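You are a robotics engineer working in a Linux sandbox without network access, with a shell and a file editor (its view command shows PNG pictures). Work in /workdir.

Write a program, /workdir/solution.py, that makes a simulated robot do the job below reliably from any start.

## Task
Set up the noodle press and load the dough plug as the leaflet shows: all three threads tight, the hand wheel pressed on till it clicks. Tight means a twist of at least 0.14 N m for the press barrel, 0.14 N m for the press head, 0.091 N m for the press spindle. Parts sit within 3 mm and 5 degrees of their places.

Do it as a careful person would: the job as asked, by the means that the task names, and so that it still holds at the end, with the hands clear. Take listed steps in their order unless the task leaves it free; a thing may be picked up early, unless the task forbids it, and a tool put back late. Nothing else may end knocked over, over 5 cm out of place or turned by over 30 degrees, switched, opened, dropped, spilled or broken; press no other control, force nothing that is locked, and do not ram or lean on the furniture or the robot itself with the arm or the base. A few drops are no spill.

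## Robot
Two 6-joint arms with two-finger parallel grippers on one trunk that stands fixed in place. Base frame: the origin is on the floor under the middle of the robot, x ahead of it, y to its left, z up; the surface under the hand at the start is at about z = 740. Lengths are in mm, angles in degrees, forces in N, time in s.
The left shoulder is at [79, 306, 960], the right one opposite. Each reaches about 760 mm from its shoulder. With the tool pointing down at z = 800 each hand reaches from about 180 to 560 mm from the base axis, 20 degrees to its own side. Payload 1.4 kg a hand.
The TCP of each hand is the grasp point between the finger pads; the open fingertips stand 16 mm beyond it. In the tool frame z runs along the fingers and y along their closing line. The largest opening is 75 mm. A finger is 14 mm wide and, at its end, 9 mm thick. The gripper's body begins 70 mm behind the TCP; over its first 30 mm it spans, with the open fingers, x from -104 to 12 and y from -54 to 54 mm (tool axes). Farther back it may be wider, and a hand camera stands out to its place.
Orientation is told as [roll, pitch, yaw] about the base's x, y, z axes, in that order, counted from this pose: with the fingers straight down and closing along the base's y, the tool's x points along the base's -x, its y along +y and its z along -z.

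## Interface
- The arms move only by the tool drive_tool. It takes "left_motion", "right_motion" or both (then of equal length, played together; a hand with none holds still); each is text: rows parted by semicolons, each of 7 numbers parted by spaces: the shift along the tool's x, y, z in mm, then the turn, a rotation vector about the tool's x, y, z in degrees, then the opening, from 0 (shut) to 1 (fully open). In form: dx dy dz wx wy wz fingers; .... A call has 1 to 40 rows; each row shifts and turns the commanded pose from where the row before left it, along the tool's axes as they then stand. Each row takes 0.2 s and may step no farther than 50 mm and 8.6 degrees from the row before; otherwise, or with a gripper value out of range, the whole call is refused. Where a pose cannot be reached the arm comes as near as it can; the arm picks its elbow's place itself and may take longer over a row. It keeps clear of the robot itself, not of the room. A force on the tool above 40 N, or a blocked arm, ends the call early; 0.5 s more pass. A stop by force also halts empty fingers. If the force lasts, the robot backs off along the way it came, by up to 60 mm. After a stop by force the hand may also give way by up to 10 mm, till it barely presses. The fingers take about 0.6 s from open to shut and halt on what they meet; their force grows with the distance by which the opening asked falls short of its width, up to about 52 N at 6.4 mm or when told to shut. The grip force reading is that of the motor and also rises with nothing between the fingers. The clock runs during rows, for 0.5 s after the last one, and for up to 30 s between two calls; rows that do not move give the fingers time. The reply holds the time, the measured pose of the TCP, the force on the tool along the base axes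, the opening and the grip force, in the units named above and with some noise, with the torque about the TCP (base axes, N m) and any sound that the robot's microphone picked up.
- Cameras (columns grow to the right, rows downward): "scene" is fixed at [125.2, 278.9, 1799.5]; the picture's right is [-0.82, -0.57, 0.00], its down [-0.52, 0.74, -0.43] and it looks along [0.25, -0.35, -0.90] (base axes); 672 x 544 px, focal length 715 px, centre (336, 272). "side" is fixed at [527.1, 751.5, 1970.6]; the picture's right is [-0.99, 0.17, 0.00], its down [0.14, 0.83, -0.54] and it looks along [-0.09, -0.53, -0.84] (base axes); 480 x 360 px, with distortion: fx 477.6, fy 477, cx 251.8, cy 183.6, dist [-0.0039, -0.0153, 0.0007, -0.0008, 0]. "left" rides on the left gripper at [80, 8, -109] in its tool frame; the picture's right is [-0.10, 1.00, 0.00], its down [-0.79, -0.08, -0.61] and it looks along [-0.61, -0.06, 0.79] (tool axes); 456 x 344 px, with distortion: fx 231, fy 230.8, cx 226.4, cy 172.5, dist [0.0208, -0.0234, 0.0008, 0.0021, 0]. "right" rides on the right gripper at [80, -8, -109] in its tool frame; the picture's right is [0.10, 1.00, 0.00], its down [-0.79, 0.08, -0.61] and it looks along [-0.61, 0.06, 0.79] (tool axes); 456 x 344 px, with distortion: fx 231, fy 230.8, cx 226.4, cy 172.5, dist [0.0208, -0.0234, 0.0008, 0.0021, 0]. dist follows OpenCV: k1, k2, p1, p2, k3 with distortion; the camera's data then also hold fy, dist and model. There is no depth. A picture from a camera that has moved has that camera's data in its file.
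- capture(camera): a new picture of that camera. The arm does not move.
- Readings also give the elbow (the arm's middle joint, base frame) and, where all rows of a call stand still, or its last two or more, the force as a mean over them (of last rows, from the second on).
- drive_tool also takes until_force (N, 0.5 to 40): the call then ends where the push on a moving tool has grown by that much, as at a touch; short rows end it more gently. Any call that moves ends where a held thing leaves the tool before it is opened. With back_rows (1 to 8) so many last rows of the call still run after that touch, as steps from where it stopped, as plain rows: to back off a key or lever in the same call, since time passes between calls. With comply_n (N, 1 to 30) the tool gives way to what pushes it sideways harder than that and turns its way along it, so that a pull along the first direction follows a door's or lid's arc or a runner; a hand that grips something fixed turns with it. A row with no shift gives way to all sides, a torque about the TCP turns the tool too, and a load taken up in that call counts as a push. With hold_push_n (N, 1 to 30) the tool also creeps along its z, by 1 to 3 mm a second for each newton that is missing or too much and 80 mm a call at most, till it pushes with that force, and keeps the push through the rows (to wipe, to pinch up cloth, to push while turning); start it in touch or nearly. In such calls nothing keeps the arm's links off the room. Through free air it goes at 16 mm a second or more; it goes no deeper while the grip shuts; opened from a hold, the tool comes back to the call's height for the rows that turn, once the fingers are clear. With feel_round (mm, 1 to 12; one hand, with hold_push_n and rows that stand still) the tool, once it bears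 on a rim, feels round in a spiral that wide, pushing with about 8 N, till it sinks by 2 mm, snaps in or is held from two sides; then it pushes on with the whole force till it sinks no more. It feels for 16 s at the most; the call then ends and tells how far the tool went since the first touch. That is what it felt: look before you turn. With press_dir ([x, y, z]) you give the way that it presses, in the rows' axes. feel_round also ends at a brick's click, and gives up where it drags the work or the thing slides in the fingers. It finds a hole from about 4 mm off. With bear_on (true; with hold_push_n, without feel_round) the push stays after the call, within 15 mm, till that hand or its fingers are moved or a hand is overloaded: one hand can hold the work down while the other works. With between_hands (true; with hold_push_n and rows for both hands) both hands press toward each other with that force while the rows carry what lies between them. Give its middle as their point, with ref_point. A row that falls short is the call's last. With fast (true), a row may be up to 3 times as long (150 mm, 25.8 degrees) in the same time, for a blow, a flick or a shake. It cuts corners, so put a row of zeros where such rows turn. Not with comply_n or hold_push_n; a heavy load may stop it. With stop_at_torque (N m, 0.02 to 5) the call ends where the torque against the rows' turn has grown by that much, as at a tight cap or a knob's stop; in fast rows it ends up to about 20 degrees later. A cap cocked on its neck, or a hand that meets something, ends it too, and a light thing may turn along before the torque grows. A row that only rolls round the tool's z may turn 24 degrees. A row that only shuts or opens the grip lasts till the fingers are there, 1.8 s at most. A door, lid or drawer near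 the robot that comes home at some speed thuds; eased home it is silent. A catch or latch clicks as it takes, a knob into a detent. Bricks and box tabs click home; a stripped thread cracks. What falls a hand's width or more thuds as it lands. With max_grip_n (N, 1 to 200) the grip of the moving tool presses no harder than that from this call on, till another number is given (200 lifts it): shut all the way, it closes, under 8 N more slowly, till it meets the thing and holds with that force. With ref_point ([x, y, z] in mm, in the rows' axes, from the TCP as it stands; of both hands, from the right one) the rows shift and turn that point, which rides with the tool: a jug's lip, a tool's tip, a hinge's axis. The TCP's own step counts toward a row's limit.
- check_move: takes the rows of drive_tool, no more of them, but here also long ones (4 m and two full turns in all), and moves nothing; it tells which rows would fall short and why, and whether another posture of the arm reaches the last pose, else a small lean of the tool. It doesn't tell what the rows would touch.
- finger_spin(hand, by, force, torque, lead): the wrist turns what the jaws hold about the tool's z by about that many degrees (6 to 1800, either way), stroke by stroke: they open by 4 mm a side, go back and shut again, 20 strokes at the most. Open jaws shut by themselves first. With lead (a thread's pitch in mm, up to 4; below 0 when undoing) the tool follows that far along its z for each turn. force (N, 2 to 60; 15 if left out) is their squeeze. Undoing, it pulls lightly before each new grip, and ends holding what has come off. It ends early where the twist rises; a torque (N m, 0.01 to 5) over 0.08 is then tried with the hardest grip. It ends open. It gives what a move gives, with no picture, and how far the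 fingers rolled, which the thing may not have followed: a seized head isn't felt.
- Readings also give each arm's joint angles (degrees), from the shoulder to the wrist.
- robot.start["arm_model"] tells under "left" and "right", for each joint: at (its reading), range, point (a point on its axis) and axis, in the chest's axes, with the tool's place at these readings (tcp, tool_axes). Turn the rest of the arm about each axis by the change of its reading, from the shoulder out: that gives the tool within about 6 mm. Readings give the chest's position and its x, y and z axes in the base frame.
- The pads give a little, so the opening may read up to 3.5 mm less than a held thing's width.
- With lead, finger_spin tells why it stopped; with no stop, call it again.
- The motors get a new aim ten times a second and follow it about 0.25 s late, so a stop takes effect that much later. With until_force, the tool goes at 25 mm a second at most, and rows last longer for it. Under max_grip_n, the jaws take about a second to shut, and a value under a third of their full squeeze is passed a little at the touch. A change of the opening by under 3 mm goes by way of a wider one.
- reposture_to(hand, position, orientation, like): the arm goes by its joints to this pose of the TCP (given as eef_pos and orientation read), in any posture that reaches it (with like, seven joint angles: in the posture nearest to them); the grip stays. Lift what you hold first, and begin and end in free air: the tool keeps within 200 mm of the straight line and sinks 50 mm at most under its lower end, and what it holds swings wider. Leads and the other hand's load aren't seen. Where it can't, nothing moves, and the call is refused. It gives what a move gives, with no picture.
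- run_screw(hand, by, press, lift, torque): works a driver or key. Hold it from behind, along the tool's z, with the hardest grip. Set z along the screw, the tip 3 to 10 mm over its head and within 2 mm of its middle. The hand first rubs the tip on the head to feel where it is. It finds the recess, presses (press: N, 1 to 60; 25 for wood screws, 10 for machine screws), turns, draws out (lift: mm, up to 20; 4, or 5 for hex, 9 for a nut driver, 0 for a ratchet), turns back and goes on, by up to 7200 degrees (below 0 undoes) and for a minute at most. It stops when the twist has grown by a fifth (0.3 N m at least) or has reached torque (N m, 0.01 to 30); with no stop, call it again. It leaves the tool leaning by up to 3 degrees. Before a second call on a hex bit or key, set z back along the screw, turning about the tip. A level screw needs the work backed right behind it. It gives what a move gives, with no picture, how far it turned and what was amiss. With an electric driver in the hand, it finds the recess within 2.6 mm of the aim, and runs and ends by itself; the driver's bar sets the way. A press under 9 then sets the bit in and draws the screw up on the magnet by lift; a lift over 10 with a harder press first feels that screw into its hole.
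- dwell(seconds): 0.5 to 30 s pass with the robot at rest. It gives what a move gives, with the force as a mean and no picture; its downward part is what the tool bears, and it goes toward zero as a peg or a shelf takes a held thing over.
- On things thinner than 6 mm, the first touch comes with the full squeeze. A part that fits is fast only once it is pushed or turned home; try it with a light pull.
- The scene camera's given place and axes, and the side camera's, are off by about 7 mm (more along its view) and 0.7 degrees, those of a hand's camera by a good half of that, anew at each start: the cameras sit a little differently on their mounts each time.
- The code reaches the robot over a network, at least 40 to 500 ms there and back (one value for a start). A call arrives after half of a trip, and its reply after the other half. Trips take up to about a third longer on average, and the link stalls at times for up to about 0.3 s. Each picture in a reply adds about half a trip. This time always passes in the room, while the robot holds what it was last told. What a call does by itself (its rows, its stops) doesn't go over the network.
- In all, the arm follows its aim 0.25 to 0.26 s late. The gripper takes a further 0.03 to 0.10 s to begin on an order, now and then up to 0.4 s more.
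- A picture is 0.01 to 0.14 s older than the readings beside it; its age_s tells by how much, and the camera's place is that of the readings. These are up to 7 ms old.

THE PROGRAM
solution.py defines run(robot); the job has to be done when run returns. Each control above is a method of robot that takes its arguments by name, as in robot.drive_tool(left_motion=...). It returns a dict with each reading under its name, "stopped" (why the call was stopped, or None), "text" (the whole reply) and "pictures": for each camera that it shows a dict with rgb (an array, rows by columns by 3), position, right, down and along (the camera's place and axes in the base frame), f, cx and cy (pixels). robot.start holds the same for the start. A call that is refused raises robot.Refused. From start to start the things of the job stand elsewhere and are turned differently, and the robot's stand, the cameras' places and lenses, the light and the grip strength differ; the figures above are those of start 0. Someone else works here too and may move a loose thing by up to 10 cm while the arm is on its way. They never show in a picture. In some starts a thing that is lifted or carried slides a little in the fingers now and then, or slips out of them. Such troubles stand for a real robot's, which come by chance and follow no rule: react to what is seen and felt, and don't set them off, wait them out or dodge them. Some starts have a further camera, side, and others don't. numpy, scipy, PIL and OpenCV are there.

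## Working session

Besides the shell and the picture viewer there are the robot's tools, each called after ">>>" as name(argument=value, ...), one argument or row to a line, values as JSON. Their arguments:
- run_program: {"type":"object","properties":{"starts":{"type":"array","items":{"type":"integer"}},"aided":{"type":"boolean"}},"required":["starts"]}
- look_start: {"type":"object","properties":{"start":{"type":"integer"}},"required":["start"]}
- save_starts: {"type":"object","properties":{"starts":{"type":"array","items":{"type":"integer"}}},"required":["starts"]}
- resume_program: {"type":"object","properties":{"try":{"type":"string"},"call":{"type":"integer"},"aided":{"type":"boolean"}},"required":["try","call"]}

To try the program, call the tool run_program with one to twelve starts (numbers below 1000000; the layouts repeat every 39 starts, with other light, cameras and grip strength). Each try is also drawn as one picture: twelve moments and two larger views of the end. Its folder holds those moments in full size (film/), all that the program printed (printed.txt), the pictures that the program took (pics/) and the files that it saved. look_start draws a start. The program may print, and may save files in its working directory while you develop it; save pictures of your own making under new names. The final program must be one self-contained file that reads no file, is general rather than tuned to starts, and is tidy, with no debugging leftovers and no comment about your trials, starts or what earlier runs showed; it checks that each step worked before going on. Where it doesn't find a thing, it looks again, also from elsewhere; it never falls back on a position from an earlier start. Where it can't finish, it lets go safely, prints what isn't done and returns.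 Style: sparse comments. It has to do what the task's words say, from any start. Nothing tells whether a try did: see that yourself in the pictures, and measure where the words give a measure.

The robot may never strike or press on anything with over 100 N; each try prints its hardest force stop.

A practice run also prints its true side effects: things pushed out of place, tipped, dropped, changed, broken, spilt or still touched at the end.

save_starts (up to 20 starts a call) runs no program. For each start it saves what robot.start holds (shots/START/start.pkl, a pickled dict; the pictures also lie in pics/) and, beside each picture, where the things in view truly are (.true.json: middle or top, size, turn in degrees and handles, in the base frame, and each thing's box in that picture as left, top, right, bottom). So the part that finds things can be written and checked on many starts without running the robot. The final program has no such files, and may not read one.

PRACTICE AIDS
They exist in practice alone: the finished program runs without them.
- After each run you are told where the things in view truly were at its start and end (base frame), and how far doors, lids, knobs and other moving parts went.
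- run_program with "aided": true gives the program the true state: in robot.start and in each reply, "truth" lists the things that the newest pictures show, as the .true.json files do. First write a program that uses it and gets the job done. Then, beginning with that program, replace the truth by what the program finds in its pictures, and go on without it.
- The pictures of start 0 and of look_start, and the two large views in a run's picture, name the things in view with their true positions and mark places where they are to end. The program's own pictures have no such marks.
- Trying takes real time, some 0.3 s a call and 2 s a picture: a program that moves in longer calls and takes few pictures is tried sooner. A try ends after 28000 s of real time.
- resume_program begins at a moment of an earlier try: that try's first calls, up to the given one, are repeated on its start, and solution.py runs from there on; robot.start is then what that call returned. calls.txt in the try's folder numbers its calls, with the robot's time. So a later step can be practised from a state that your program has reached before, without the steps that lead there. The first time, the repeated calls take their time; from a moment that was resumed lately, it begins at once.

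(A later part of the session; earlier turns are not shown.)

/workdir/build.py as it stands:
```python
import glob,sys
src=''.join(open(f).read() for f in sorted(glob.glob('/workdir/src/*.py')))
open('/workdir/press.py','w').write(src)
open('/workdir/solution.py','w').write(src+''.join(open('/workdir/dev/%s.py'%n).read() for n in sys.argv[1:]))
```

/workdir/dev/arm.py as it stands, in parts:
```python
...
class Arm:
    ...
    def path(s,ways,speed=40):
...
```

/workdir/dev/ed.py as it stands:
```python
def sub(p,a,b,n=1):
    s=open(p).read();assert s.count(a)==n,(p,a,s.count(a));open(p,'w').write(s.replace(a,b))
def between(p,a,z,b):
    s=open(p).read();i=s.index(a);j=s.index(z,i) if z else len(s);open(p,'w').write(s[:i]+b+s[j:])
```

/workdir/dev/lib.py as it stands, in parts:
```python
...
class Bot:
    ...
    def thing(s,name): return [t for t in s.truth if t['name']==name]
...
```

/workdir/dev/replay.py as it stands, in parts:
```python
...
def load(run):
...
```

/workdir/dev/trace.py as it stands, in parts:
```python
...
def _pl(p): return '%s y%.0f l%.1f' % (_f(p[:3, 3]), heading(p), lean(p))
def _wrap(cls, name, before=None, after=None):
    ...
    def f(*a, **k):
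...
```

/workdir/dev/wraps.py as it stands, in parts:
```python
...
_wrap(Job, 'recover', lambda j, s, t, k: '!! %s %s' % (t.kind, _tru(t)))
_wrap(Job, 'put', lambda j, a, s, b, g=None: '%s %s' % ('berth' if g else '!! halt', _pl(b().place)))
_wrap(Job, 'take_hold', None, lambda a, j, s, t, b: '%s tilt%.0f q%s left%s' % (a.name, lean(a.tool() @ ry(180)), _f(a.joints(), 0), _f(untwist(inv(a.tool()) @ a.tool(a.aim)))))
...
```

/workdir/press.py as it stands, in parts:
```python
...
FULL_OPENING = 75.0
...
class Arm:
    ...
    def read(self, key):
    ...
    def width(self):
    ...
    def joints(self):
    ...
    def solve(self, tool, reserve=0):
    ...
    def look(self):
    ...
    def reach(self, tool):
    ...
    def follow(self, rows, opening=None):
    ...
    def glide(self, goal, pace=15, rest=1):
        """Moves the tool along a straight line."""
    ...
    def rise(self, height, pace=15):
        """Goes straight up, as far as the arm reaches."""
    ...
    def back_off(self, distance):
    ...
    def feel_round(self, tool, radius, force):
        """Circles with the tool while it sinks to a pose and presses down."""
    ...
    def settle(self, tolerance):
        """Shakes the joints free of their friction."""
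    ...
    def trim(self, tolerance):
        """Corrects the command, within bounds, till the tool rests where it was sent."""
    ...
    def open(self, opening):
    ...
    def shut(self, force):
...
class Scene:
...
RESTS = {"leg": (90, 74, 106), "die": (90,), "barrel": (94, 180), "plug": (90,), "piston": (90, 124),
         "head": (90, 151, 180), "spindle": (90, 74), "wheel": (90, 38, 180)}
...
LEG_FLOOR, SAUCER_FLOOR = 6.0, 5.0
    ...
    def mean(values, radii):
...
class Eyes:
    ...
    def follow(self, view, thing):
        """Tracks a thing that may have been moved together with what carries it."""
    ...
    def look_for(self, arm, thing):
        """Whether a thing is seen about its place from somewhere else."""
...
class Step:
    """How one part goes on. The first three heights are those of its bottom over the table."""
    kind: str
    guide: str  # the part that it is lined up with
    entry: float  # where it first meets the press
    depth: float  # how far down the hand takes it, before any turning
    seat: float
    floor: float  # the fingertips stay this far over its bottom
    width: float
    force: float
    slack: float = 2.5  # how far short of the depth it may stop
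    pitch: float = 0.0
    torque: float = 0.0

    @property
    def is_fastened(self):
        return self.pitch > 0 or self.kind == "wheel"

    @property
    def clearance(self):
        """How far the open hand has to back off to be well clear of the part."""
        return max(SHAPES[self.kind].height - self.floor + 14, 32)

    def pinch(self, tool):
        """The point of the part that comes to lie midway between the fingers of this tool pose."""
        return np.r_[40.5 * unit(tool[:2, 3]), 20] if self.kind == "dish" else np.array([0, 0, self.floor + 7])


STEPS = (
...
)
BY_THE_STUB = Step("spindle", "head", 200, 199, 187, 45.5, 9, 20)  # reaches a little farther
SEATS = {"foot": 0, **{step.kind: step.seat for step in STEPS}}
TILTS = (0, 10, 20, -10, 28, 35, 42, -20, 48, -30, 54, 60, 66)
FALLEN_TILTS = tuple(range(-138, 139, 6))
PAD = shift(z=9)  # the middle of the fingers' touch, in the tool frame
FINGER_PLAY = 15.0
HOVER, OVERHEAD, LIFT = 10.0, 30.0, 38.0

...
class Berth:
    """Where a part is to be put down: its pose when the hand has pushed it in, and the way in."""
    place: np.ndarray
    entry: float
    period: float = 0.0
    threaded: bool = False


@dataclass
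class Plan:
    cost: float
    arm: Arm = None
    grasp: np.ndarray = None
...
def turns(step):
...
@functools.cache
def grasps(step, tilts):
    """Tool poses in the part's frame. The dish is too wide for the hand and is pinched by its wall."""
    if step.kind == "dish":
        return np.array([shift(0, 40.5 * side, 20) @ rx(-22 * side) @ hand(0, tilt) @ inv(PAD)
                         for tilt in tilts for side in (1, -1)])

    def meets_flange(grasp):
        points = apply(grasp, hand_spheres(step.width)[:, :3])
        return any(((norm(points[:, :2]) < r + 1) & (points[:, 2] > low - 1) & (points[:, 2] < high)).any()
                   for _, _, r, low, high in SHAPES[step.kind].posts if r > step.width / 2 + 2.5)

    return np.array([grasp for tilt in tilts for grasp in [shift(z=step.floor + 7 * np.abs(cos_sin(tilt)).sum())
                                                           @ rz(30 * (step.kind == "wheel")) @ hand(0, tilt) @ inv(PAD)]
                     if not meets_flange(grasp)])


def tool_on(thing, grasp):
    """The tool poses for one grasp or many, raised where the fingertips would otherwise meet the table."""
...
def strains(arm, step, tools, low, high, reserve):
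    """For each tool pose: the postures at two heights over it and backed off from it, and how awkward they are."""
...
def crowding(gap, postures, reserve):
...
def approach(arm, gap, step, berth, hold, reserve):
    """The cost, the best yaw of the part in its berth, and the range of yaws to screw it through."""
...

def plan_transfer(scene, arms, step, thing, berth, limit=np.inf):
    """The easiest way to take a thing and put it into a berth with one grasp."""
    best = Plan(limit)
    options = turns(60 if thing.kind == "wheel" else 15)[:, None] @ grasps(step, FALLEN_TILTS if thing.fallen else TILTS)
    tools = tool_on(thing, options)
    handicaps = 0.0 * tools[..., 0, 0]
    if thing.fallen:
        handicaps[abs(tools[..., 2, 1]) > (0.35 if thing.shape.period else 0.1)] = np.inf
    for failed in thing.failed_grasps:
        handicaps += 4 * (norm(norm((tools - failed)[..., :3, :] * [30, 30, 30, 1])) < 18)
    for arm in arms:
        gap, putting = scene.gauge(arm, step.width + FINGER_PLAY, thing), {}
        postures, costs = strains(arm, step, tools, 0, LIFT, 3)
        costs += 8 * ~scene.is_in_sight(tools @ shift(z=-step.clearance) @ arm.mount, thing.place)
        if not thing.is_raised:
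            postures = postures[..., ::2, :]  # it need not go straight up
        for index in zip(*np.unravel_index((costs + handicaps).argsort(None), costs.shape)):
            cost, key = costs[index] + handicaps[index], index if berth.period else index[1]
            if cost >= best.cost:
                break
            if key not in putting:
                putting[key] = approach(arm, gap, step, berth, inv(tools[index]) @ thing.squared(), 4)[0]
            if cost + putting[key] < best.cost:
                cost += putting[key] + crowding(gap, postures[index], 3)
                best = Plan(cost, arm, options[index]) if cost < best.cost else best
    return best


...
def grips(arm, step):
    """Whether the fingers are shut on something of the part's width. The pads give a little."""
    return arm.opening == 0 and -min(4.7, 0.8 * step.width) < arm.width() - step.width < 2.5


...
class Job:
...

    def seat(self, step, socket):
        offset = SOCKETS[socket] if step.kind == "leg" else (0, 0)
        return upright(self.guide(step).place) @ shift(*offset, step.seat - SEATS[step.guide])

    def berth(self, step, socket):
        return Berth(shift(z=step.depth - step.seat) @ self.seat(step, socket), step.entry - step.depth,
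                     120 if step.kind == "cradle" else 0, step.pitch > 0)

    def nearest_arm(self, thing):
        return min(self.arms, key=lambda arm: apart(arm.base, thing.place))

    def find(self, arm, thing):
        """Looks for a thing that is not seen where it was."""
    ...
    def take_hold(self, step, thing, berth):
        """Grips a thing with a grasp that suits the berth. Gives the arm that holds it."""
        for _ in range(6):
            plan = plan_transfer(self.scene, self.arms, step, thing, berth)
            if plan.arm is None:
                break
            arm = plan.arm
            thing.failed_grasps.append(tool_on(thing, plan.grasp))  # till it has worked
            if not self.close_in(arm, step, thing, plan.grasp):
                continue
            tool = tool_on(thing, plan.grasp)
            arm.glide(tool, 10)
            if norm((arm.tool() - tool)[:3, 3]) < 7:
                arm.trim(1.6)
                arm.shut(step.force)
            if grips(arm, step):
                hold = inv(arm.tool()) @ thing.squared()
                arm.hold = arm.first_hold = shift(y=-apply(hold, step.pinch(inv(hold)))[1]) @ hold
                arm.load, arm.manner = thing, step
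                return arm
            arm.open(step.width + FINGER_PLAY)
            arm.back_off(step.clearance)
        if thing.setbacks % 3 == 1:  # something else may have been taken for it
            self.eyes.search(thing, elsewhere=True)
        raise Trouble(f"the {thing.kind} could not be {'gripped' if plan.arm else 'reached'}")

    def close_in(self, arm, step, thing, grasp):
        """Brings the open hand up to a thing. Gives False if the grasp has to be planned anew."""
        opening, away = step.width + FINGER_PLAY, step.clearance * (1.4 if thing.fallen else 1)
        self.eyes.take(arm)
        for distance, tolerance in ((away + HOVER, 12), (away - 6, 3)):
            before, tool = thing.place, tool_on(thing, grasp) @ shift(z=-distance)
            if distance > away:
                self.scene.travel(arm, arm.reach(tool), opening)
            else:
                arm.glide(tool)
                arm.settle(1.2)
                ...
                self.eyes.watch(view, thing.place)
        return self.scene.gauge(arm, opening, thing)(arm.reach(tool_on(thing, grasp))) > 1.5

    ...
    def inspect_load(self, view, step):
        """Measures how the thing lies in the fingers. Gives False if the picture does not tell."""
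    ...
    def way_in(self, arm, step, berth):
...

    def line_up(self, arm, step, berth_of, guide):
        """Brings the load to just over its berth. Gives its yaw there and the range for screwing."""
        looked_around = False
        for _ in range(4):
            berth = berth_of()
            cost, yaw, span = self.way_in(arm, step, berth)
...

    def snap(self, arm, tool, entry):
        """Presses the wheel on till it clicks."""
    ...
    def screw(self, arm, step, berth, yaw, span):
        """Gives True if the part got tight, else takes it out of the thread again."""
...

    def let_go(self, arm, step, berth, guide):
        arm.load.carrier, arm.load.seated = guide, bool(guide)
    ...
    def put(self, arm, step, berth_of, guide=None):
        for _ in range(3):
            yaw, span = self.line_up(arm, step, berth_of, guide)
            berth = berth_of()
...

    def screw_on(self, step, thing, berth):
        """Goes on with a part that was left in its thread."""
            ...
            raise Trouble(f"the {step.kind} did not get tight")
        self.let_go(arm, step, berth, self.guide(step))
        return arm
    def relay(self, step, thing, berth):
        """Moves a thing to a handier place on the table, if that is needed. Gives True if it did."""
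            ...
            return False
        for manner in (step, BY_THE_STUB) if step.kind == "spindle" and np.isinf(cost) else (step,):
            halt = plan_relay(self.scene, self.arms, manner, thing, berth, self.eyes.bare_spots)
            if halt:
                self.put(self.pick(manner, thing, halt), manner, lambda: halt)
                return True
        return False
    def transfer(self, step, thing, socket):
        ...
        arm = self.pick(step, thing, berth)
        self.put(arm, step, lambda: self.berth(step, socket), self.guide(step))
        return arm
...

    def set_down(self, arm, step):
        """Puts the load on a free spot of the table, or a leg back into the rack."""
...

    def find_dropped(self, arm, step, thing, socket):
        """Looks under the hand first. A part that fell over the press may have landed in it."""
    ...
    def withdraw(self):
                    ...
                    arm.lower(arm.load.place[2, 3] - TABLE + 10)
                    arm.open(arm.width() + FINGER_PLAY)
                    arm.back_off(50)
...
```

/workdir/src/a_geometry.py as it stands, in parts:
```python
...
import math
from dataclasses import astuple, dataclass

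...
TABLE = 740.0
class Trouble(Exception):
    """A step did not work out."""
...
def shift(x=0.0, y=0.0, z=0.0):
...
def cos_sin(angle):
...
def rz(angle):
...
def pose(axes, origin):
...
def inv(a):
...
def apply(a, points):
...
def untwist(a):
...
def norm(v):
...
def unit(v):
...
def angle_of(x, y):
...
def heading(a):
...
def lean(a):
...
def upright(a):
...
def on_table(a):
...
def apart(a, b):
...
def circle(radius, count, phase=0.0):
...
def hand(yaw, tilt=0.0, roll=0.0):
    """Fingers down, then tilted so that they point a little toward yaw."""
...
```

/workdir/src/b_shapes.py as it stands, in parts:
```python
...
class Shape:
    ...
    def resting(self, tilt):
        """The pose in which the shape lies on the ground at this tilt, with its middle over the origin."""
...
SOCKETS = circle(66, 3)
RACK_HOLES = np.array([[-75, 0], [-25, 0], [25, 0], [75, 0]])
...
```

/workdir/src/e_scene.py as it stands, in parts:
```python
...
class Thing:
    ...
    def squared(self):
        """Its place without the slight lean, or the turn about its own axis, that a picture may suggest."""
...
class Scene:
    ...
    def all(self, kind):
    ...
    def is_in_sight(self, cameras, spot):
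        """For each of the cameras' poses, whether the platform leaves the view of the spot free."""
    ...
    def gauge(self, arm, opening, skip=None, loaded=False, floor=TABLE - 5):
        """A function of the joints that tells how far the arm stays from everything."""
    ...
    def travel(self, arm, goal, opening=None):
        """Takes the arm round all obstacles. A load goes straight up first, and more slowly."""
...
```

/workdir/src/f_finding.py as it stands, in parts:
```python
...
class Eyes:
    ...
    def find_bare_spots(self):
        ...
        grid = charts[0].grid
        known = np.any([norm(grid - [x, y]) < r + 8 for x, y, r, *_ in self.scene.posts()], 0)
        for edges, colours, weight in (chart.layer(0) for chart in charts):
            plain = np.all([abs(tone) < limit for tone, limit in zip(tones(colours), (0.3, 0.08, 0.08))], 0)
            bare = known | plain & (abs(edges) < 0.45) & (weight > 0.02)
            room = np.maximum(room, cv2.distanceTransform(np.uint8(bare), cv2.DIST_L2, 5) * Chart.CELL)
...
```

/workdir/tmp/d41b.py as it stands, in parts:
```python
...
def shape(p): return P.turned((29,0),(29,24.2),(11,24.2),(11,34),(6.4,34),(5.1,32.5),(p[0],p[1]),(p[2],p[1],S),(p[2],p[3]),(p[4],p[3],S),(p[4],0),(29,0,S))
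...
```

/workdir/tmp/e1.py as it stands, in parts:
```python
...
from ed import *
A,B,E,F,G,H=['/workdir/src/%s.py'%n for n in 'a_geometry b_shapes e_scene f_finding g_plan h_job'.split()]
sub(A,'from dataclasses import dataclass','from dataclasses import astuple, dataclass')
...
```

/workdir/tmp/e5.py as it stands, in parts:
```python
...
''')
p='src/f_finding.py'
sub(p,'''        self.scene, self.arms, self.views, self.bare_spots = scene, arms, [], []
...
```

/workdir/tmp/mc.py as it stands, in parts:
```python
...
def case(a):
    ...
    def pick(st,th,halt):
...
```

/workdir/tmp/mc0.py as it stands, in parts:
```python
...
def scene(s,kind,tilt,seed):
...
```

View /workdir/tmp/m.png

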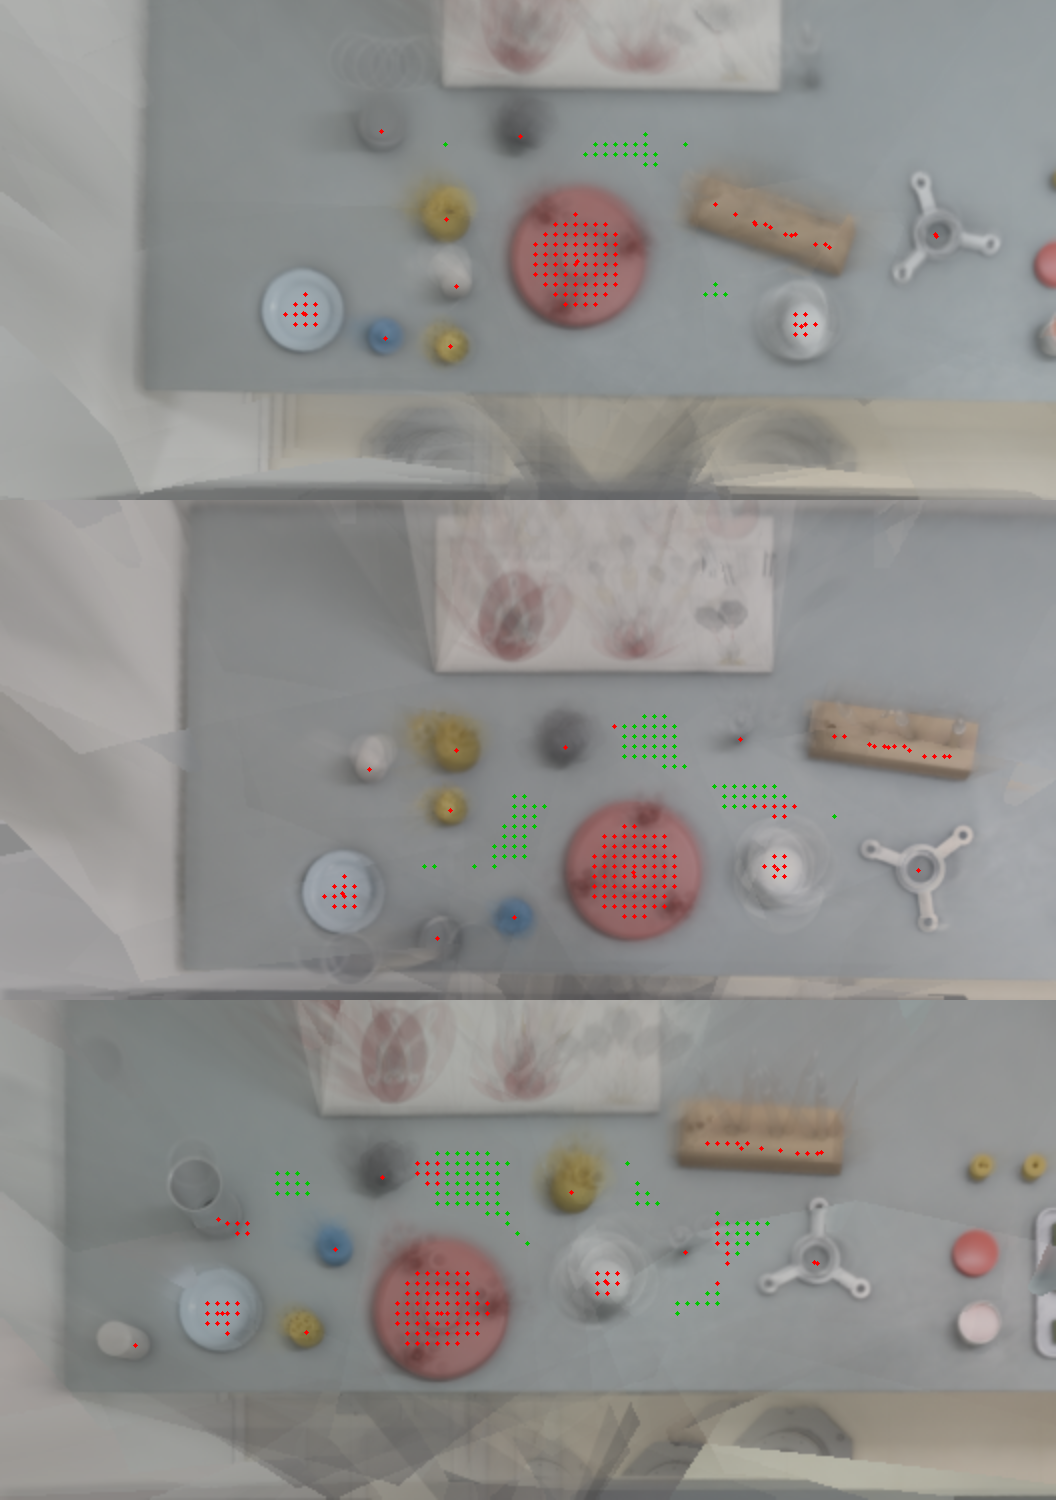

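```bash
cd /workdir; python - <<'EOF'
import sys;sys.path.insert(0,'/workdir/dev')
from ed import *
sub('src/f_finding.py','< r + 8 for x, y, r','< r + 25 for x, y, r')
sub('src/f_finding.py','(0.3, 0.08, 0.08)','(0.35, 0.09, 0.09)')
sub('src/f_finding.py','(abs(edges) < 0.45)','(abs(edges) < 0.5)')
EOF
python build.py hook trace wraps; python tmp/bs.py 41 43 45
```

```text
78 1.8678748607635498 1429
34 0.7693943977355957 1416
34 0.7995908260345459 1384
```

View /workdir/tmp/m.png

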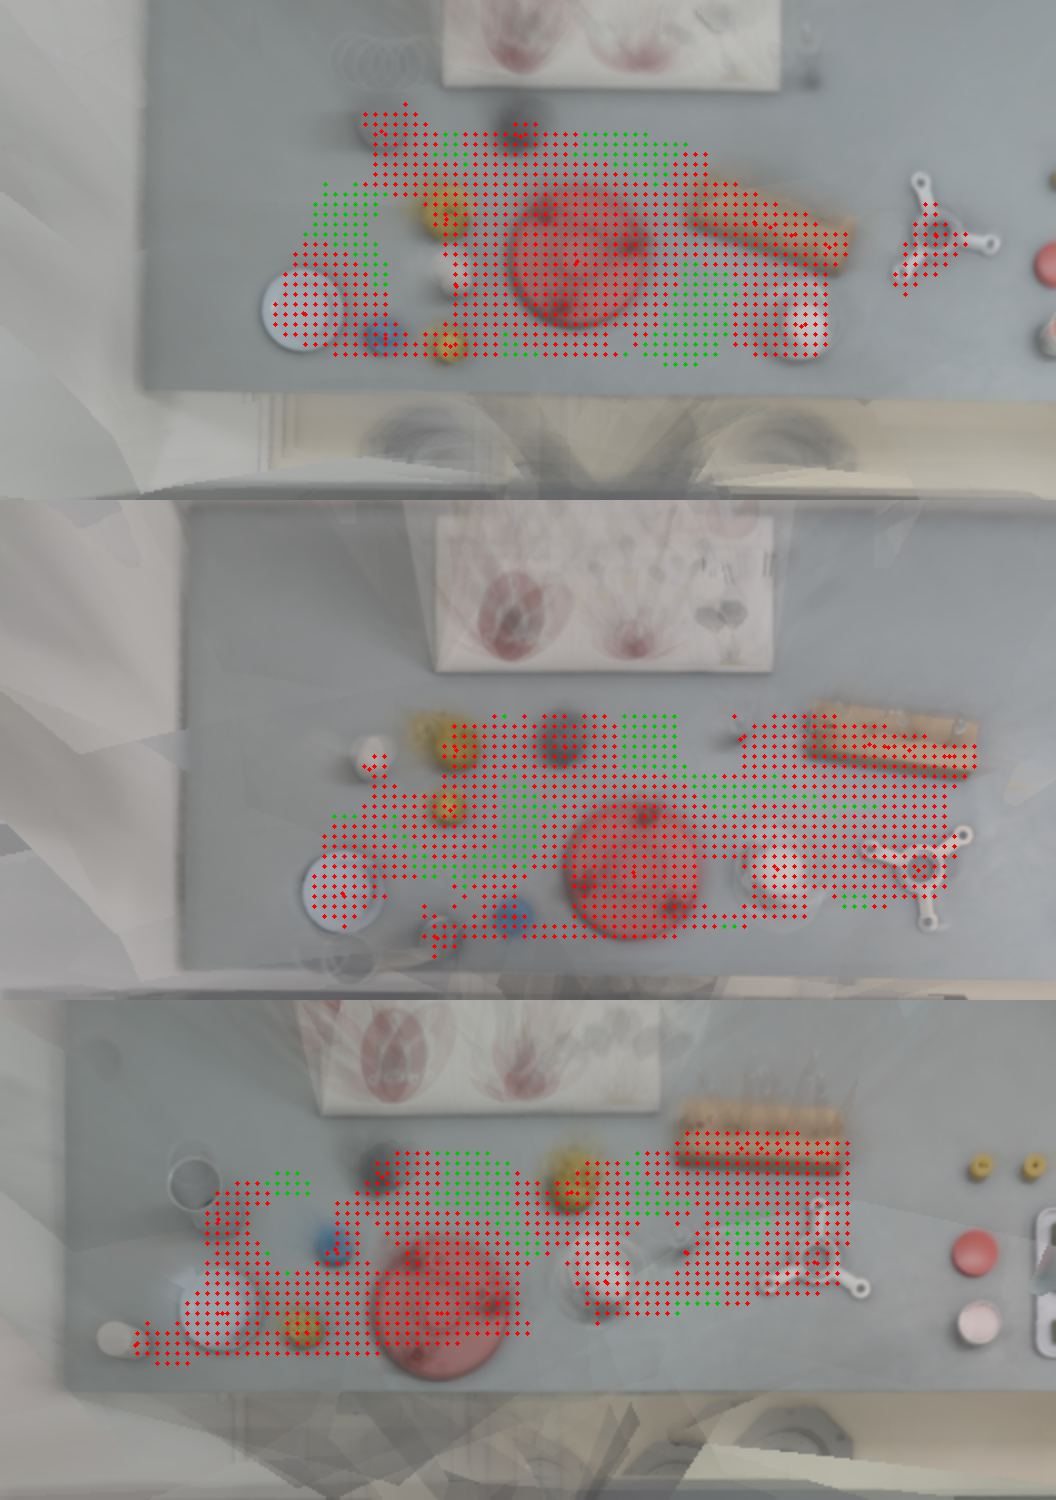

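```bash
cd /workdir; cat > tmp/e2.py <<'EOF'
import sys;sys.path.insert(0,'/workdir/dev')
from ed import *
A,B,E,F,G,H=['/workdir/src/%s.py'%n for n in 'a_geometry b_shapes e_scene f_finding g_plan h_job'.split()]
sub(G,'''    torque: float = 0.0

''','''    torque: float = 0.0
    play: float = 15.0

    @property
    def opening(self):
        return min(self.width + self.play, FULL_OPENING)

''')
sub(G,'''    def pinch(self, tool):
        """The point of the part that comes to lie midway between the fingers of this tool pose."""
        return np.r_[40.5 * unit(tool[:2, 3]), 20] if self.kind == "dish" else np.array([0, 0, self.floor + 7])

''','''    def fits(self, width):
        """Whether the fingers, shut to this width, are on the part. The pads give a little."""
        return -min(4.7, 0.8 * self.width) < width - self.width < 2.5

    def grasps(self, thing):
        """Tool poses in the part's frame, by turn about its axis and by tilt."""
        tilts = FALLEN_TILTS if thing.fallen else TILTS
        return turns(60 if self.kind == "wheel" else 15)[:, None] @ tilted_grasps(self, tilts)

    def middle(self, tool):
        """The point of the part that comes to lie midway between the fingers of this tool pose."""
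        return np.r_[40.5 * unit(tool[:2, 3]), 20] if self.kind == "dish" else np.array([0, 0, self.floor + 7])


@dataclass(frozen=True, eq=False)
class Pinch(Step):
    """A makeshift grip from above on a fallen part, at any angle to its axis."""
    tools: np.ndarray = None

    def fits(self, width):
        return 4 < width < self.width + 4

    def grasps(self, thing):
        return self.tools[None]

    def middle(self, tool):
        return tool[:3, 3]

''')
sub(G,'45.5, 9, 20)  # reaches','45.5, 9, 20, play=30)  # reaches')
sub(G,'FINGER_PLAY = 15.0\n','')
sub(G,'''    """Where a part is to be put down: its pose when the hand has pushed it in, and the way in."""
    place: np.ndarray
    entry: float
    period: float = 0.0
    threaded: bool = False
''','''    """Where a part is to be put down: its pose when the hand has pushed it in, and the way in."""
    offset: np.ndarray
    guide: Thing = None
    entry: float = 0.0
    period: float = 0.0
    threaded: bool = False

    @property
    def place(self):
        return upright(self.guide.place) @ self.offset if self.guide else self.offset
''')
sub(G,'def grasps(step, tilts):\n    """Tool poses in the part\'s frame. The dish','def tilted_grasps(step, tilts):\n    """The dish')
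between(G,'def plan_transfer',None,'''def plan_transfer(scene, arms, step, thing, berth=None, limit=np.inf):
    """The easiest way to take a thing and, if a berth is given, to put it there with the same grasp."""
    best, options = Plan(limit), step.grasps(thing)
    tools = tool_on(thing, options)
    handicaps = 0.0 * tools[..., 0, 0]
    if thing.fallen:
        handicaps[abs(tools[..., 2, 1]) > (0.35 if thing.shape.period else 0.1)] = np.inf
    for failed in thing.failed_grasps:
        handicaps += 4 * (norm(norm((tools - failed)[..., :3, :] * [30, 30, 30, 1])) < 18)
    for arm in arms:
        gap, putting = scene.gauge(arm, step.opening, thing), {}
        postures, costs = strains(arm, step, tools, 0, LIFT, 3)
        costs += 8 * ~scene.is_in_sight(tools @ shift(z=-step.clearance) @ arm.mount, thing.place)
        if not thing.is_raised:
            postures = postures[..., ::2, :]  # it need not go straight up
        for index in zip(*np.unravel_index((costs + handicaps).argsort(None), costs.shape)):
            cost, key = costs[index] + handicaps[index], index if berth and berth.period else index[1]
            if cost >= best.cost:
                break
            if key not in putting:
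                putting[key] = approach(arm, gap, step, berth, inv(tools[index]) @ thing.squared(), 4)[0] if berth else 0
            if cost + putting[key] < best.cost:
                cost += putting[key] + crowding(gap, postures[index], 3)
                best = Plan(cost, arm, options[index]) if cost < best.cost else best
    return best


def pinches(scene, arms, step, thing):
    """The handiest makeshift grips on a fallen thing. A grip along or across its axis is the safest."""
    place, height, found = thing.squared(), thing.shape.height, []
    skin = apply(place, [[x + u, y + v, z] for x, y, r, low, high in thing.shape.posts for u, v in circle(r, 16)
                         for z in np.linspace(low, high, int((high - low) / 4) + 2)])
    ground = max(skin[:, 2].min(), TABLE)
    for along, angle in itertools.product((0, -25, 25) if step.kind == "leg" else (0,), range(0, 360, 15)):
        x, y, z = apply(place, [0, 0, height / 2 + along])
        frame = shift(x, y, ground) @ rz(angle_of(*place[:2, 2]) + angle)
        seen = apply(inv(frame), skin)
        low, high = np.percentile(seen[abs(seen[:, 0]) < 12, 1], (0, 100))
        if high - low < FULL_OPENING - 10:
            tools = [frame @ shift(0, (low + high) / 2, np.clip(z - ground, 7 * np.abs(cos_sin(tilt)).sum(), 18))
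                     @ hand(0, tilt) @ inv(PAD) for tilt in TILTS]
            pinch = Pinch(*astuple(replace(step, width=high - low)), inv(place) @ np.array(tools))
            awkward = 5 * abs(cos_sin(2 * angle)[1]) + abs(along) / 5 + (high - low) / 15
            found.append((plan_transfer(scene, arms, pinch, thing).cost + awkward, pinch))
    return [pinch for cost, pinch in sorted(found, key=lambda option: option[0])[:4] if cost < np.inf]


def free_places(scene, arms, thing, spots, radius):
    """Places on the bare table with this much room, the handiest first."""
    places, posts = [], scene.posts(thing)
    rooms = {(x, y): (norm(posts[:, :2] - [x, y]) - posts[:, 2]).min() - radius for x, y, room in spots
             if room > radius + 6}
    for x, y in sorted((spot for spot in rooms if rooms[spot] > 12), key=lambda spot: sum(
            (math.dist(spot, arm.base[:2, 3]) - 370) ** 2 for arm in arms) ** 0.5 - 2 * min(rooms[spot], 50)):
        if all(apart(shift(x, y), place) > 24 for place in places):
            places.append(shift(x, y, TABLE))
    return places


def standing_halts(scene, arms, thing, spots):
    """Berths in which a thing can wait upright. For a leg these are the free holes of the rack."""
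    if thing.kind != "leg":
        return [Berth(place) for place in free_places(scene, arms, thing, spots, thing.shape.radius)]
    holes = [Berth(shift(*hole, LEG_FLOOR), rack, rack.shape.height - LEG_FLOOR)
             for rack in scene.all("rack") for hole in RACK_HOLES]
    return [hole for hole in holes if all(leg is thing or apart(leg.place, hole.place) > 20 for leg in scene.all("leg"))]


def lying_halts(scene, arms, thing, spots, manner):
    """Berths in which a thing can wait on its side, or as it lay if the grip is makeshift."""
    if thing.kind not in RESTS:
        return []
    rest = thing.shape.resting(lean(thing.place) if isinstance(manner, Pinch) else RESTS[thing.kind][0])
    radius = norm(apply(rest, thing.shape.hull)[:, :2]).max()
    return [Berth(place @ turn @ rest) for place in free_places(scene, arms, thing, spots, radius)[:20]
            for turn in turns(30)]


def plan_relay(scene, arms, step, manner, thing, berth, spots):
    """A halt on the thing's way to a berth: upright, or else lying so that it can be stood up."""
    def cost_from(halt, goal, limit):
        """The hand that comes for it later has a fresh start."""
        later = Thing(thing.kind, halt.place)
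        scene.things[scene.things.index(thing)] = later
        cost = plan_transfer(scene, arms, step, later, goal, limit).cost
        scene.things[scene.things.index(later)] = thing
        return cost

    def choose(options):
        """The first halt that is easy enough, by a standard that eases with every one that is tried."""
        best, best_cost = None, 45
        for index, (halt, goal) in enumerate(options):
            total = plan_transfer(scene, arms, manner, thing, halt, best_cost).cost
            if total < best_cost:
                total += 2 * cost_from(halt, goal, (best_cost - total) / 2)
            if total < best_cost - 0.01:
                best, best_cost = halt, total
            if best and best_cost < 8 + index / 3:
                break
        return best

    if np.isinf(plan_transfer(scene, arms, manner, thing).cost):
        return None
    standing = [] if isinstance(manner, Pinch) else standing_halts(scene, arms, thing, spots)[:40]
    halt = choose((halt, berth) for halt in standing)
    if halt or not thing.fallen:
        return halt
    lying = lying_halts(scene, arms, thing, spots, manner)
    if step.kind == "leg":
        return choose((halt, berth) for halt in lying)
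    is_steep = isinstance(manner, Pinch) and lean(thing.place) > 140
    return choose((halt, None if is_steep else Berth(on_table(halt.place))) for halt in lying)


def manners(scene, arms, step, thing):
    """Ways to grip a thing that cannot go to its berth at once, the best first."""
    yield step
    if step.kind == "spindle":
        yield BY_THE_STUB
    if thing.fallen and thing.kind in RESTS:
        yield from pinches(scene, arms, step, thing)

''' + '\n')
sub(A,'import astuple, dataclass','import astuple, dataclass, replace')

sub(H,'''    """Whether the fingers are shut on something of the part's width. The pads give a little."""
    return arm.opening == 0 and -min(4.7, 0.8 * step.width) < arm.width() - step.width < 2.5
''','''    return arm.opening == 0 and step.fits(arm.width())
''')
between(H,'    def seat(self, step, socket)','    def nearest_arm','''    def berth(self, step, socket):
        offset = shift(*(SOCKETS[socket] if step.kind == "leg" else (0, 0)), step.depth - SEATS[step.guide])
        return Berth(offset, self.guide(step), step.entry - step.depth, 120 * (step.kind == "cradle"), step.pitch > 0)

    def seat(self, step, socket):
        return shift(z=step.seat - step.depth) @ self.berth(step, socket).place

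''')
sub(H,'''            if norm((arm.tool() - tool)[:3, 3]) < 7:
                arm.trim(1.6)
                arm.shut(step.force)
''','''            if norm((arm.tool() - tool)[:3, 3]) < 16:
                arm.trim(1.6)
            if norm((arm.tool() - tool)[:3, 3]) < 7:
                arm.shut(step.force)
''')
sub(H,'step.pinch(inv(hold))','step.middle(inv(hold))')
s=open(H).read().replace('step.width + FINGER_PLAY','step.opening').replace('arm.width() + FINGER_PLAY','arm.manner.opening');open(H,'w').write(s)
sub(H,'''        opening, away = step.opening, step.clearance * (1.4 if thing.fallen else 1)''','''        away = step.clearance * (1.4 if thing.fallen else 1)''')
sub(H,'self.scene.travel(arm, arm.reach(tool), opening)','self.scene.travel(arm, arm.reach(tool), step.opening)')
sub(H,'self.scene.gauge(arm, opening, thing)(arm.reach(tool_on(thing, grasp)))','self.scene.gauge(arm, step.opening, thing)(arm.reach(tool_on(thing, grasp)))')
between(H,'    def line_up','    def snap','''    def line_up(self, arm, step, berth):
        """Brings the load to just over its berth. Gives its yaw there and the range for screwing."""
        guide, looked_around = berth.guide, False
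        for _ in range(4):
            planned = berth.place
            cost, yaw, span = self.way_in(arm, step, berth)
            if np.isinf(cost):
                raise Trouble(f"the {step.kind} cannot be brought to its place")
            tool = shift(z=berth.entry + HOVER) @ planned @ rz(yaw) @ inv(arm.hold)
            gap = self.scene.gauge(arm, arm.opening, arm.load)
            higher = [arm.solve(shift(z=up) @ tool, 2) for up in np.linspace(OVERHEAD, 5, 6)]
            self.scene.travel(arm, next((q for q in higher if q is not None and gap(q) > 5), arm.reach(tool)))
            for close in (False, True, True, True):
                if close:
                    arm.settle(1.0)
                view = arm.look()
                if not self.inspect_load(view, step) and close and guide and not arm.load.setbacks:
                    raise Trouble(f"the {step.kind} has shifted in the fingers")
                if guide and not self.eyes.follow(view, guide) and not looked_around:
                    if not self.eyes.look_for(arm, guide):
                        raise Trouble(f"the {guide.kind} is not where it was")
                    looked_around = True
                    break
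                if apart(berth.place, planned) > 10:
                    break
                over = shift(z=berth.entry + HOVER) @ berth.place @ rz(yaw)
                error = norm(untwist(inv(over) @ arm.load.place) * [1, 1, 0.4, 1, 1, 1])
                if close and error < (2.5 if guide else 6):
                    return yaw, span
                if arm.solve(over @ inv(arm.hold)) is None:
                    break
                arm.glide(over @ inv(arm.hold), 8)
        raise Trouble(f"the {step.kind} could not be lined up")

    def sink(self, arm, tool, entry, slack):
        """Lowers the tool to a pose in short steps, and feels round more widely wherever it gets stuck.

        A load that is caught on the rim is not forced, but lifted and tried a little to the side.
        """
        rim = max(entry - 3, slack)
        for offset in ((0, 0), (0, 0), *circle(1.6, 3)) if entry > slack else ((0, 0),):
            arm.glide(shift(*offset, entry + 3) @ tool, 5)
            arm.trim(0.6)
            above, stuck = entry + 3, 0
            while stuck < (3 if above > rim else 6):
                goal = max(above - (2 if stuck else 7), 0)
                arm.feel_round(shift(*offset, goal) @ tool, 1 + 0.7 * stuck, (1.5 + stuck) * (stuck > 0 or goal == 0))
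                before, above = above, arm.tool()[2, 3] - tool[2, 3]
                if above < 1.3 and goal == 0 or above < slack and stuck > 1:
                    return True
                stuck = stuck + 1 if before - above < 2.5 else 0
            if above < rim:
                break
        return False

''')
between(H,'    def let_go','    def screw_on','''    def let_go(self, arm, step, berth):
        arm.load.carrier, arm.load.seated = berth.guide, bool(berth.guide)
        arm.load.place = berth.place @ rz(heading(inv(berth.place) @ arm.tool() @ arm.hold))
        arm.bias = arm.bias / 2
        arm.follow([arm.joints()] * 2)
        arm.open(step.opening)
        arm.back_off(step.clearance)

    def put(self, arm, step, berth):
        for _ in range(3):
            yaw, span = self.line_up(arm, step, berth)
            tool = berth.place @ rz(yaw) @ inv(arm.hold)
            if not berth.guide:
                self.sink(arm, tool, 0, 5)
            if not berth.guide or self.drive_home(arm, step, berth, tool) and (
                    not span or self.screw(arm, step, berth, yaw, span)):
                self.let_go(arm, step, berth)
                return
            arm.load.setbacks += 1
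            arm.rise((shift(z=berth.entry + HOVER) @ tool - arm.tool(arm.aim))[2, 3], 5)
        raise Trouble(f"the {step.kind} did not go in")

''')
sub(H,'''            if not berth.guide:
                self.sink(arm, tool, 0, 5)
            if not berth.guide or self.drive_home(arm, step, berth, tool) and (
                    not span or self.screw(arm, step, berth, yaw, span)):
''','''            if step.kind == "wheel" and berth.guide:
                inside = self.snap(arm, tool, berth.entry)
            else:
                inside = self.sink(arm, tool, berth.entry, step.slack if berth.guide else 5) or not berth.guide
            if inside and (not span or self.screw(arm, step, berth, yaw, span)):
''')
sub(H,'self.let_go(arm, step, berth, self.guide(step))','self.let_go(arm, step, berth)')
sub(H,'''        for manner in (step, BY_THE_STUB) if step.kind == "spindle" and np.isinf(cost) else (step,):
            halt = plan_relay(self.scene, self.arms, manner, thing, berth, self.eyes.bare_spots)
            if halt:
                self.put(self.pick(manner, thing, halt), manner, lambda: halt)
''','''        for manner in manners(self.scene, self.arms, step, thing) if np.isinf(cost) else (step,):
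            halt = plan_relay(self.scene, self.arms, step, manner, thing, berth, self.eyes.bare_spots)
            if halt:
                self.put(self.pick(manner, thing, halt), manner, halt)
''')
sub(H,'''        for _ in range(3):
            if not self.relay(''','''        for _ in range(4):
            if not self.relay(''')
sub(H,'self.put(arm, step, lambda: self.berth(step, socket), self.guide(step))','self.put(arm, step, berth)')
between(H,'    def set_down','    def find_dropped','''    def set_down(self, arm, manner):
        """Puts the load on a free spot, upright if the grip allows."""
        setting = self.scene, [arm], arm.load, self.eyes.bare_spots
        standing = [] if isinstance(manner, Pinch) else standing_halts(*setting)
        for halts, limit in ((standing, 10), (standing, 30), (lying_halts(*setting, manner), 30)):
            for halt in halts:
                if self.way_in(arm, manner, halt)[0] < limit:
                    return self.put(arm, manner, halt)
        raise Trouble(f"there is no place to put the {manner.kind} down")

''')
sub('/workdir/dev/wraps.py',"_wrap(Job, 'put', lambda j, a, s, b, g=None: '%s %s' % ('berth' if g else '!! halt', _pl(b().place)))","_wrap(Job, 'put', lambda j, a, s, b: '%s %s' % ('berth' if b.guide and b.guide.kind != 'rack' else '!! halt ' + type(s).__name__ + ' w%.0f' % s.width, _pl(b.place)))")
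EOF
python tmp/e2.py; python build.py hook trace wraps; grep -n "FINGER_PLAY\|berth_of\|lambda: " src/*.py; cat tmp/plan.py tmp/mc.py
```

```text
import sys,time;sys.path[:0]=['/workdir','/workdir/dev','/workdir/tmp']
import press as P,numpy as np,data,fake
from cal import NAMES,place
np.set_printoptions(suppress=True,precision=1,linewidth=200)
def one(job,k): return job.scene.all(k)[0]
def setup(s):
    job=P.Job(fake.Fake(P,s));sc=job.scene
    seen=[];sc.leaflet=None
    for t in data.truth(s):
        k=NAMES.get(t['name'])
        if not k: continue
        W=place(t)
        if any(k==a and P.apart(W,b)<10 for a,b in seen): continue
        seen.append((k,W))
        if k=='leaflet': sc.leaflet=W
        else: sc.add(k,W)
    if not sc.all('rack'):
        L=np.array([l.place[:2,3] for l in sc.all('leg')]);d=L[0]-L[-1]
        sc.add('rack',P.shift(*L.mean(0),740)@P.rz(P.angle_of(*d)))
    F=sc.all('foot')[0].place
    if sc.leaflet is None:
        xs=[t.place[0,3]+t.shape.radius*(t.kind!='rack') for t in sc.things if abs(t.place[1,3]-F[1,3])<200]
        sc.leaflet=P.shift(max(xs)+25,F[1,3],740)
    for l in sc.all('leg'): l.carrier=sc.all('rack')[0]
    sc.charted=True;sc.platform_front=161
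    job.eyes.bare_spots=np.array([(x,y,60) for x in range(220,600,30) for y in range(-400,400,30) if x<sc.leaflet[0,3]-40])
    return job,[k for k,_ in seen]
def dry(s):
    job,k=setup(s);sc=job.scene;out=[]
    for a in job.arms: sc.park(a)
    todo=[]
    for step in P.STEPS:
        if step.kind=='leg':
            foot=one(job,'foot').place
            sockets=sorted(range(3),key=lambda i:-P.apart(foot@P.shift(*P.SOCKETS[i]),job.arms[1].base))
            todo+=[(step,l,i) for l,i in zip(sorted(sc.all('leg'),key=lambda l:l.place[1,3]),sockets)]
        else: todo.append((step,one(job,step.kind),0))
    for step,thing,i in todo:
        t=time.time();b=job.berth(step,i);p=P.plan_transfer(sc,job.arms,step,thing,b);txt=step.kind[:4]+' '
        legs=[b]
        if p.cost>12:
            h=P.plan_relay(sc,job.arms,step,thing,b,job.eyes.bare_spots);txt+='(%.0f)'%p.cost+('R ' if h else 'NORELAY ')
            if h: legs=[h,b]
        for b in legs:
          try:
            p=P.plan_transfer(sc,job.arms,step,thing,b);a=p.arm
            if a is None: raise P.Trouble('noplan')
            tilt=P.lean(p.grasp@P.ry(180))
            job.eyes.take(a);sc.travel(a,a.reach(thing.place@p.grasp@P.shift(z=-step.clearance-10)),step.width+15)
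            a.glide(thing.place@p.grasp);a.load,a.hold=thing,P.inv(p.grasp);thing.carrier=None;(a.rise if sc.gauge(a,step.width,thing)(a.reach(P.shift(z=38)@a.tool(a.aim)))>2 else a.back_off)(P.LIFT)
            c,yaw,span=P.approach(a,sc.gauge(a,step.width+15,thing),step,b,a.hold,0)
            sc.travel(a,a.reach(P.shift(z=b.entry+10)@b.place@P.rz(yaw)@P.inv(a.hold)))
            txt+='%s%d/%.1f%s '%(a.name[0],round(tilt),p.cost,'[%d]'%(span[0]-span[1]) if span else '')
            a.glide(b.place@P.rz(yaw)@P.inv(a.hold));a.open(step.width+15);a.back_off(step.clearance)
          except P.Trouble as e: txt+='FAIL:'+str(e)
          thing.place=b.place
          for a in job.arms: a.load=None
        thing.place=job.seat(step,i);thing.carrier=one(job,step.guide)
        if p.cost>6 or s==22 or 'R' in txt or 'FAIL' in txt: out.append(txt+('T%.0f'%(time.time()-t) if time.time()-t>3 else ''))
    print(s,one(job,'foot').place[:2,3],'t%.0f'%job.link.latest['t'],'|'.join(out),flush=True)
if __name__=='__main__':
  for s in map(int,sys.argv[1:]): dry(s)
import sys,time,collections,pickle;sys.path[:0]=['/workdir','/workdir/dev','/workdir/tmp']
import press as P,numpy as np,cv2
from plan import setup,one
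from multiprocessing import Pool
cv2.setNumThreads(1)
def case(a):
    s,kind,tilt,seed=a;rng=np.random.default_rng([s,seed,tilt,len(kind)])
    job,_=setup(s);sc=job.scene
    if any(not sc.all(st.kind) for st in P.STEPS): return None
    for step in P.STEPS:
        if step.kind==kind: break
        for i,t in enumerate(sc.all(step.kind)[:3]): t.place=job.seat(step,i);t.carrier=one(job,step.guide);t.seated=True
    thing=sc.all(kind)[0];thing.carrier=None;home=thing.place
    for _ in range(200):
        xy=home[:2,3]+rng.normal(0,45,2)
        thing.place=P.shift(*xy,740)@P.rz(rng.uniform(0,360))@thing.shape.resting(tilt)@P.rz(rng.uniform(0,360)*bool(thing.shape.period))
        A,B=thing.posts(),sc.posts(thing);B=B[B[:,3]<790]
        if (P.norm(A[:,None,:2]-B[:,:2])>A[:,2:3]*.8+B[:,2]).all() and sc.is_open(np.r_[xy+[25,0],740]) and xy[1]<sc.high_walls[1]-25: break
    else: return None
    sc.make_room(thing.place);p0=thing.place;b=job.berth(step,0);t=time.time();log=[]
    def pick(st,th,halt):
        p=P.plan_transfer(sc,job.arms,st,th,halt);log.append('%s%.0f'%('' if st is step else '*',p.cost));return p
    def put(p,st,f): thing.place=f().place
    job.pick,job.put=pick,put
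    try: job.transfer(step,thing,0)
    except TypeError: pass
    ok=log and not any('inf' in l for l in log)
    return (s,kind,tilt,seed,bool(ok),log,p0,time.time()-t)
if __name__=='__main__':
    kinds=sys.argv[1].split(',') if sys.argv[1]!='all' else list(P.RESTS)
    jobs=[(s,k,t,0) for s in range(0,39,int(sys.argv[2])) for k in kinds for t in (0,*P.RESTS[k]) if not(k=='leg' and t!=90)]
    R=[r for r in Pool(2).map(case,jobs,1) if r];pickle.dump(R,open('tmp/mc.pkl','wb'))
    D=collections.defaultdict(list)
    for r in R: D[r[1:3]].append(r)
    for k,v in D.items():
        bad=[r for r in v if not r[4]]
        print(k,'%d/%d'%(len(v)-len(bad),len(v)),'cpu max %.0f'%max(r[7] for r in v),' '.join('%d:(%d,%d)%s'%(r[0],*r[6][:2,3],len(r[5])*'+') for r in bad[:9]))
```

```bash
cd /workdir; python - <<'EOF'
import sys;sys.path.insert(0,'/workdir/dev')
from ed import *
sub('tmp/plan.py',"job.eyes.bare_spots=np.array([(x,y,60) for x in range(220,600,30) for y in range(-400,400,30) if x<sc.leaflet[0,3]-40])","import cv2;hull=cv2.convexHull(np.float32([t.place[:2,3] for t in sc.things]))\n    job.eyes.bare_spots=[(x,y,min(x-165,sc.leaflet[0,3]-x)) for x in np.arange(180,600,12.5) for y in np.arange(-500,500,12.5) if cv2.pointPolygonTest(hull,(x,y),True)>-40]")
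sub('tmp/plan.py',"P.plan_relay(sc,job.arms,step,thing","P.plan_relay(sc,job.arms,step,step,thing")
sub('tmp/mc.py',"def put(p,st,f): thing.place=f().place","def put(p,st,f): thing.place=f.place")
sub('tmp/mc.py',"'' if st is step else '*'","'' if st is step else 'P' if isinstance(st,P.Pinch) else '*'")
sub('tmp/mc.py',"'cpu max %.0f'%max(r[7] for r in v),","'cpu max %.0f'%max(r[7] for r in v),'picks %.1f'%np.mean([len(r[5]) for r in v]),")
EOF
time timeout 560 python tmp/mc.py all 4
```

```text
real	9m20.013s
user	0m1.048s
sys	0m0.138s
```

```bash
cd /workdir; pkill -f tmp/mc.py; cat > tmp/mcp.py <<'EOF'
from mc import *
import cProfile,pstats
for a in [(0,'leg',90,0),(4,'die',90,0),(8,'barrel',94,0),(0,'head',180,0),(4,'spindle',90,0),(8,'wheel',38,0)]:
    r=case(a);print(r and (r[:6],r[6][:2,3].round(),round(r[7],1)),flush=True)
EOF
OMP_NUM_THREADS=1 timeout 300 python -m cProfile -o tmp/prof tmp/mcp.py; python -c "
import pstats;pstats.Stats('/workdir/tmp/prof').sort_stats('cumtime').print_stats(14)" | tail -22 | cut -c1-150
```

```text
((0, 'leg', 90, 0, False, ['inf']), array([625., 248.]), 0.5)
((4, 'die', 90, 0, True, ['2', '9']), array([ 325., -221.]), 7.1)
((8, 'barrel', 94, 0, True, ['2', '7', '2']), array([ 436., -316.]), 7.6)
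((0, 'head', 180, 0, True, ['10', '9', '4']), array([ 383., -227.]), 23.1)
((4, 'spindle', 90, 0, True, ['12', '3']), array([490.,  68.]), 10.3)
((8, 'wheel', 38, 0, True, ['7']), array([ 490., -497.]), 0.1)
         27704061 function calls (27679129 primitive calls) in 50.046 seconds

   Ordered by: cumulative time
   List reduced from 3491 to 14 due to restriction <14>

   ncalls  tottime  percall  cumtime  percall filename:lineno(function)
    903/1    0.049    0.000   50.058   50.058 {built-in method builtins.exec}
        1    0.000    0.000   50.058   50.058 tmp/mcp.py:1(<module>)
        6    0.001    0.000   48.706    8.118 /workdir/tmp/mc.py:6(case)
        6    0.000    0.000   48.642    8.107 /workdir/press.py:1933(transfer)
        9    0.001    0.000   47.631    5.292 /workdir/press.py:1921(relay)
        7    0.000    0.000   45.966    6.567 /workdir/press.py:1563(plan_relay)
      553    0.251    0.000   44.620    0.081 /workdir/press.py:1485(plan_transfer)
        9    0.005    0.001   41.884    4.654 /workdir/press.py:1573(choose)
     9751    0.379    0.000   36.175    0.004 /workdir/press.py:1467(approach)
    31094    0.183    0.000   33.490    0.001 /workdir/press.py:1457(crowding)
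    57082   14.774    0.000   33.298    0.001 /workdir/press.py:870(gap)
      130    0.002    0.000   20.862    0.160 /workdir/press.py:1565(cost_from)
   114188    1.919    0.000    6.270    0.000 /workdir/press.py:482(forward)
    10857    0.611    0.000    5.709    0.001 /workdir/press.py:1447(strains)
```

```bash
cd /workdir; for f in $(grep -l "slipped out" runs/03[4-8]*/trace.txt); do echo $f; grep -B2 -A40 "slipped out" $f | grep -m3 "take_hold\|put \|search !! [TF]\|rise" | cut -c1-130; done 2>&1 | head -70
```

```text
runs/037_start27/trace.txt
 196  451.1   take_hold left tilt0 q[16 48 74 57 90 2] left[-0.3 0.1 -0.9 -0.0 -0.2 -0.2]
 206  478.7   search !! True [460.4 180.1 747.0] y91 l0.3 true[460 182 746] t0 err[0.4 -1.9 1.0] cpu102
 222  515.0   take_hold left tilt0 q[16 48 74 57 90 2] left[-0.7 -0.1 -1.7 -0.0 -0.2 -0.1]
```

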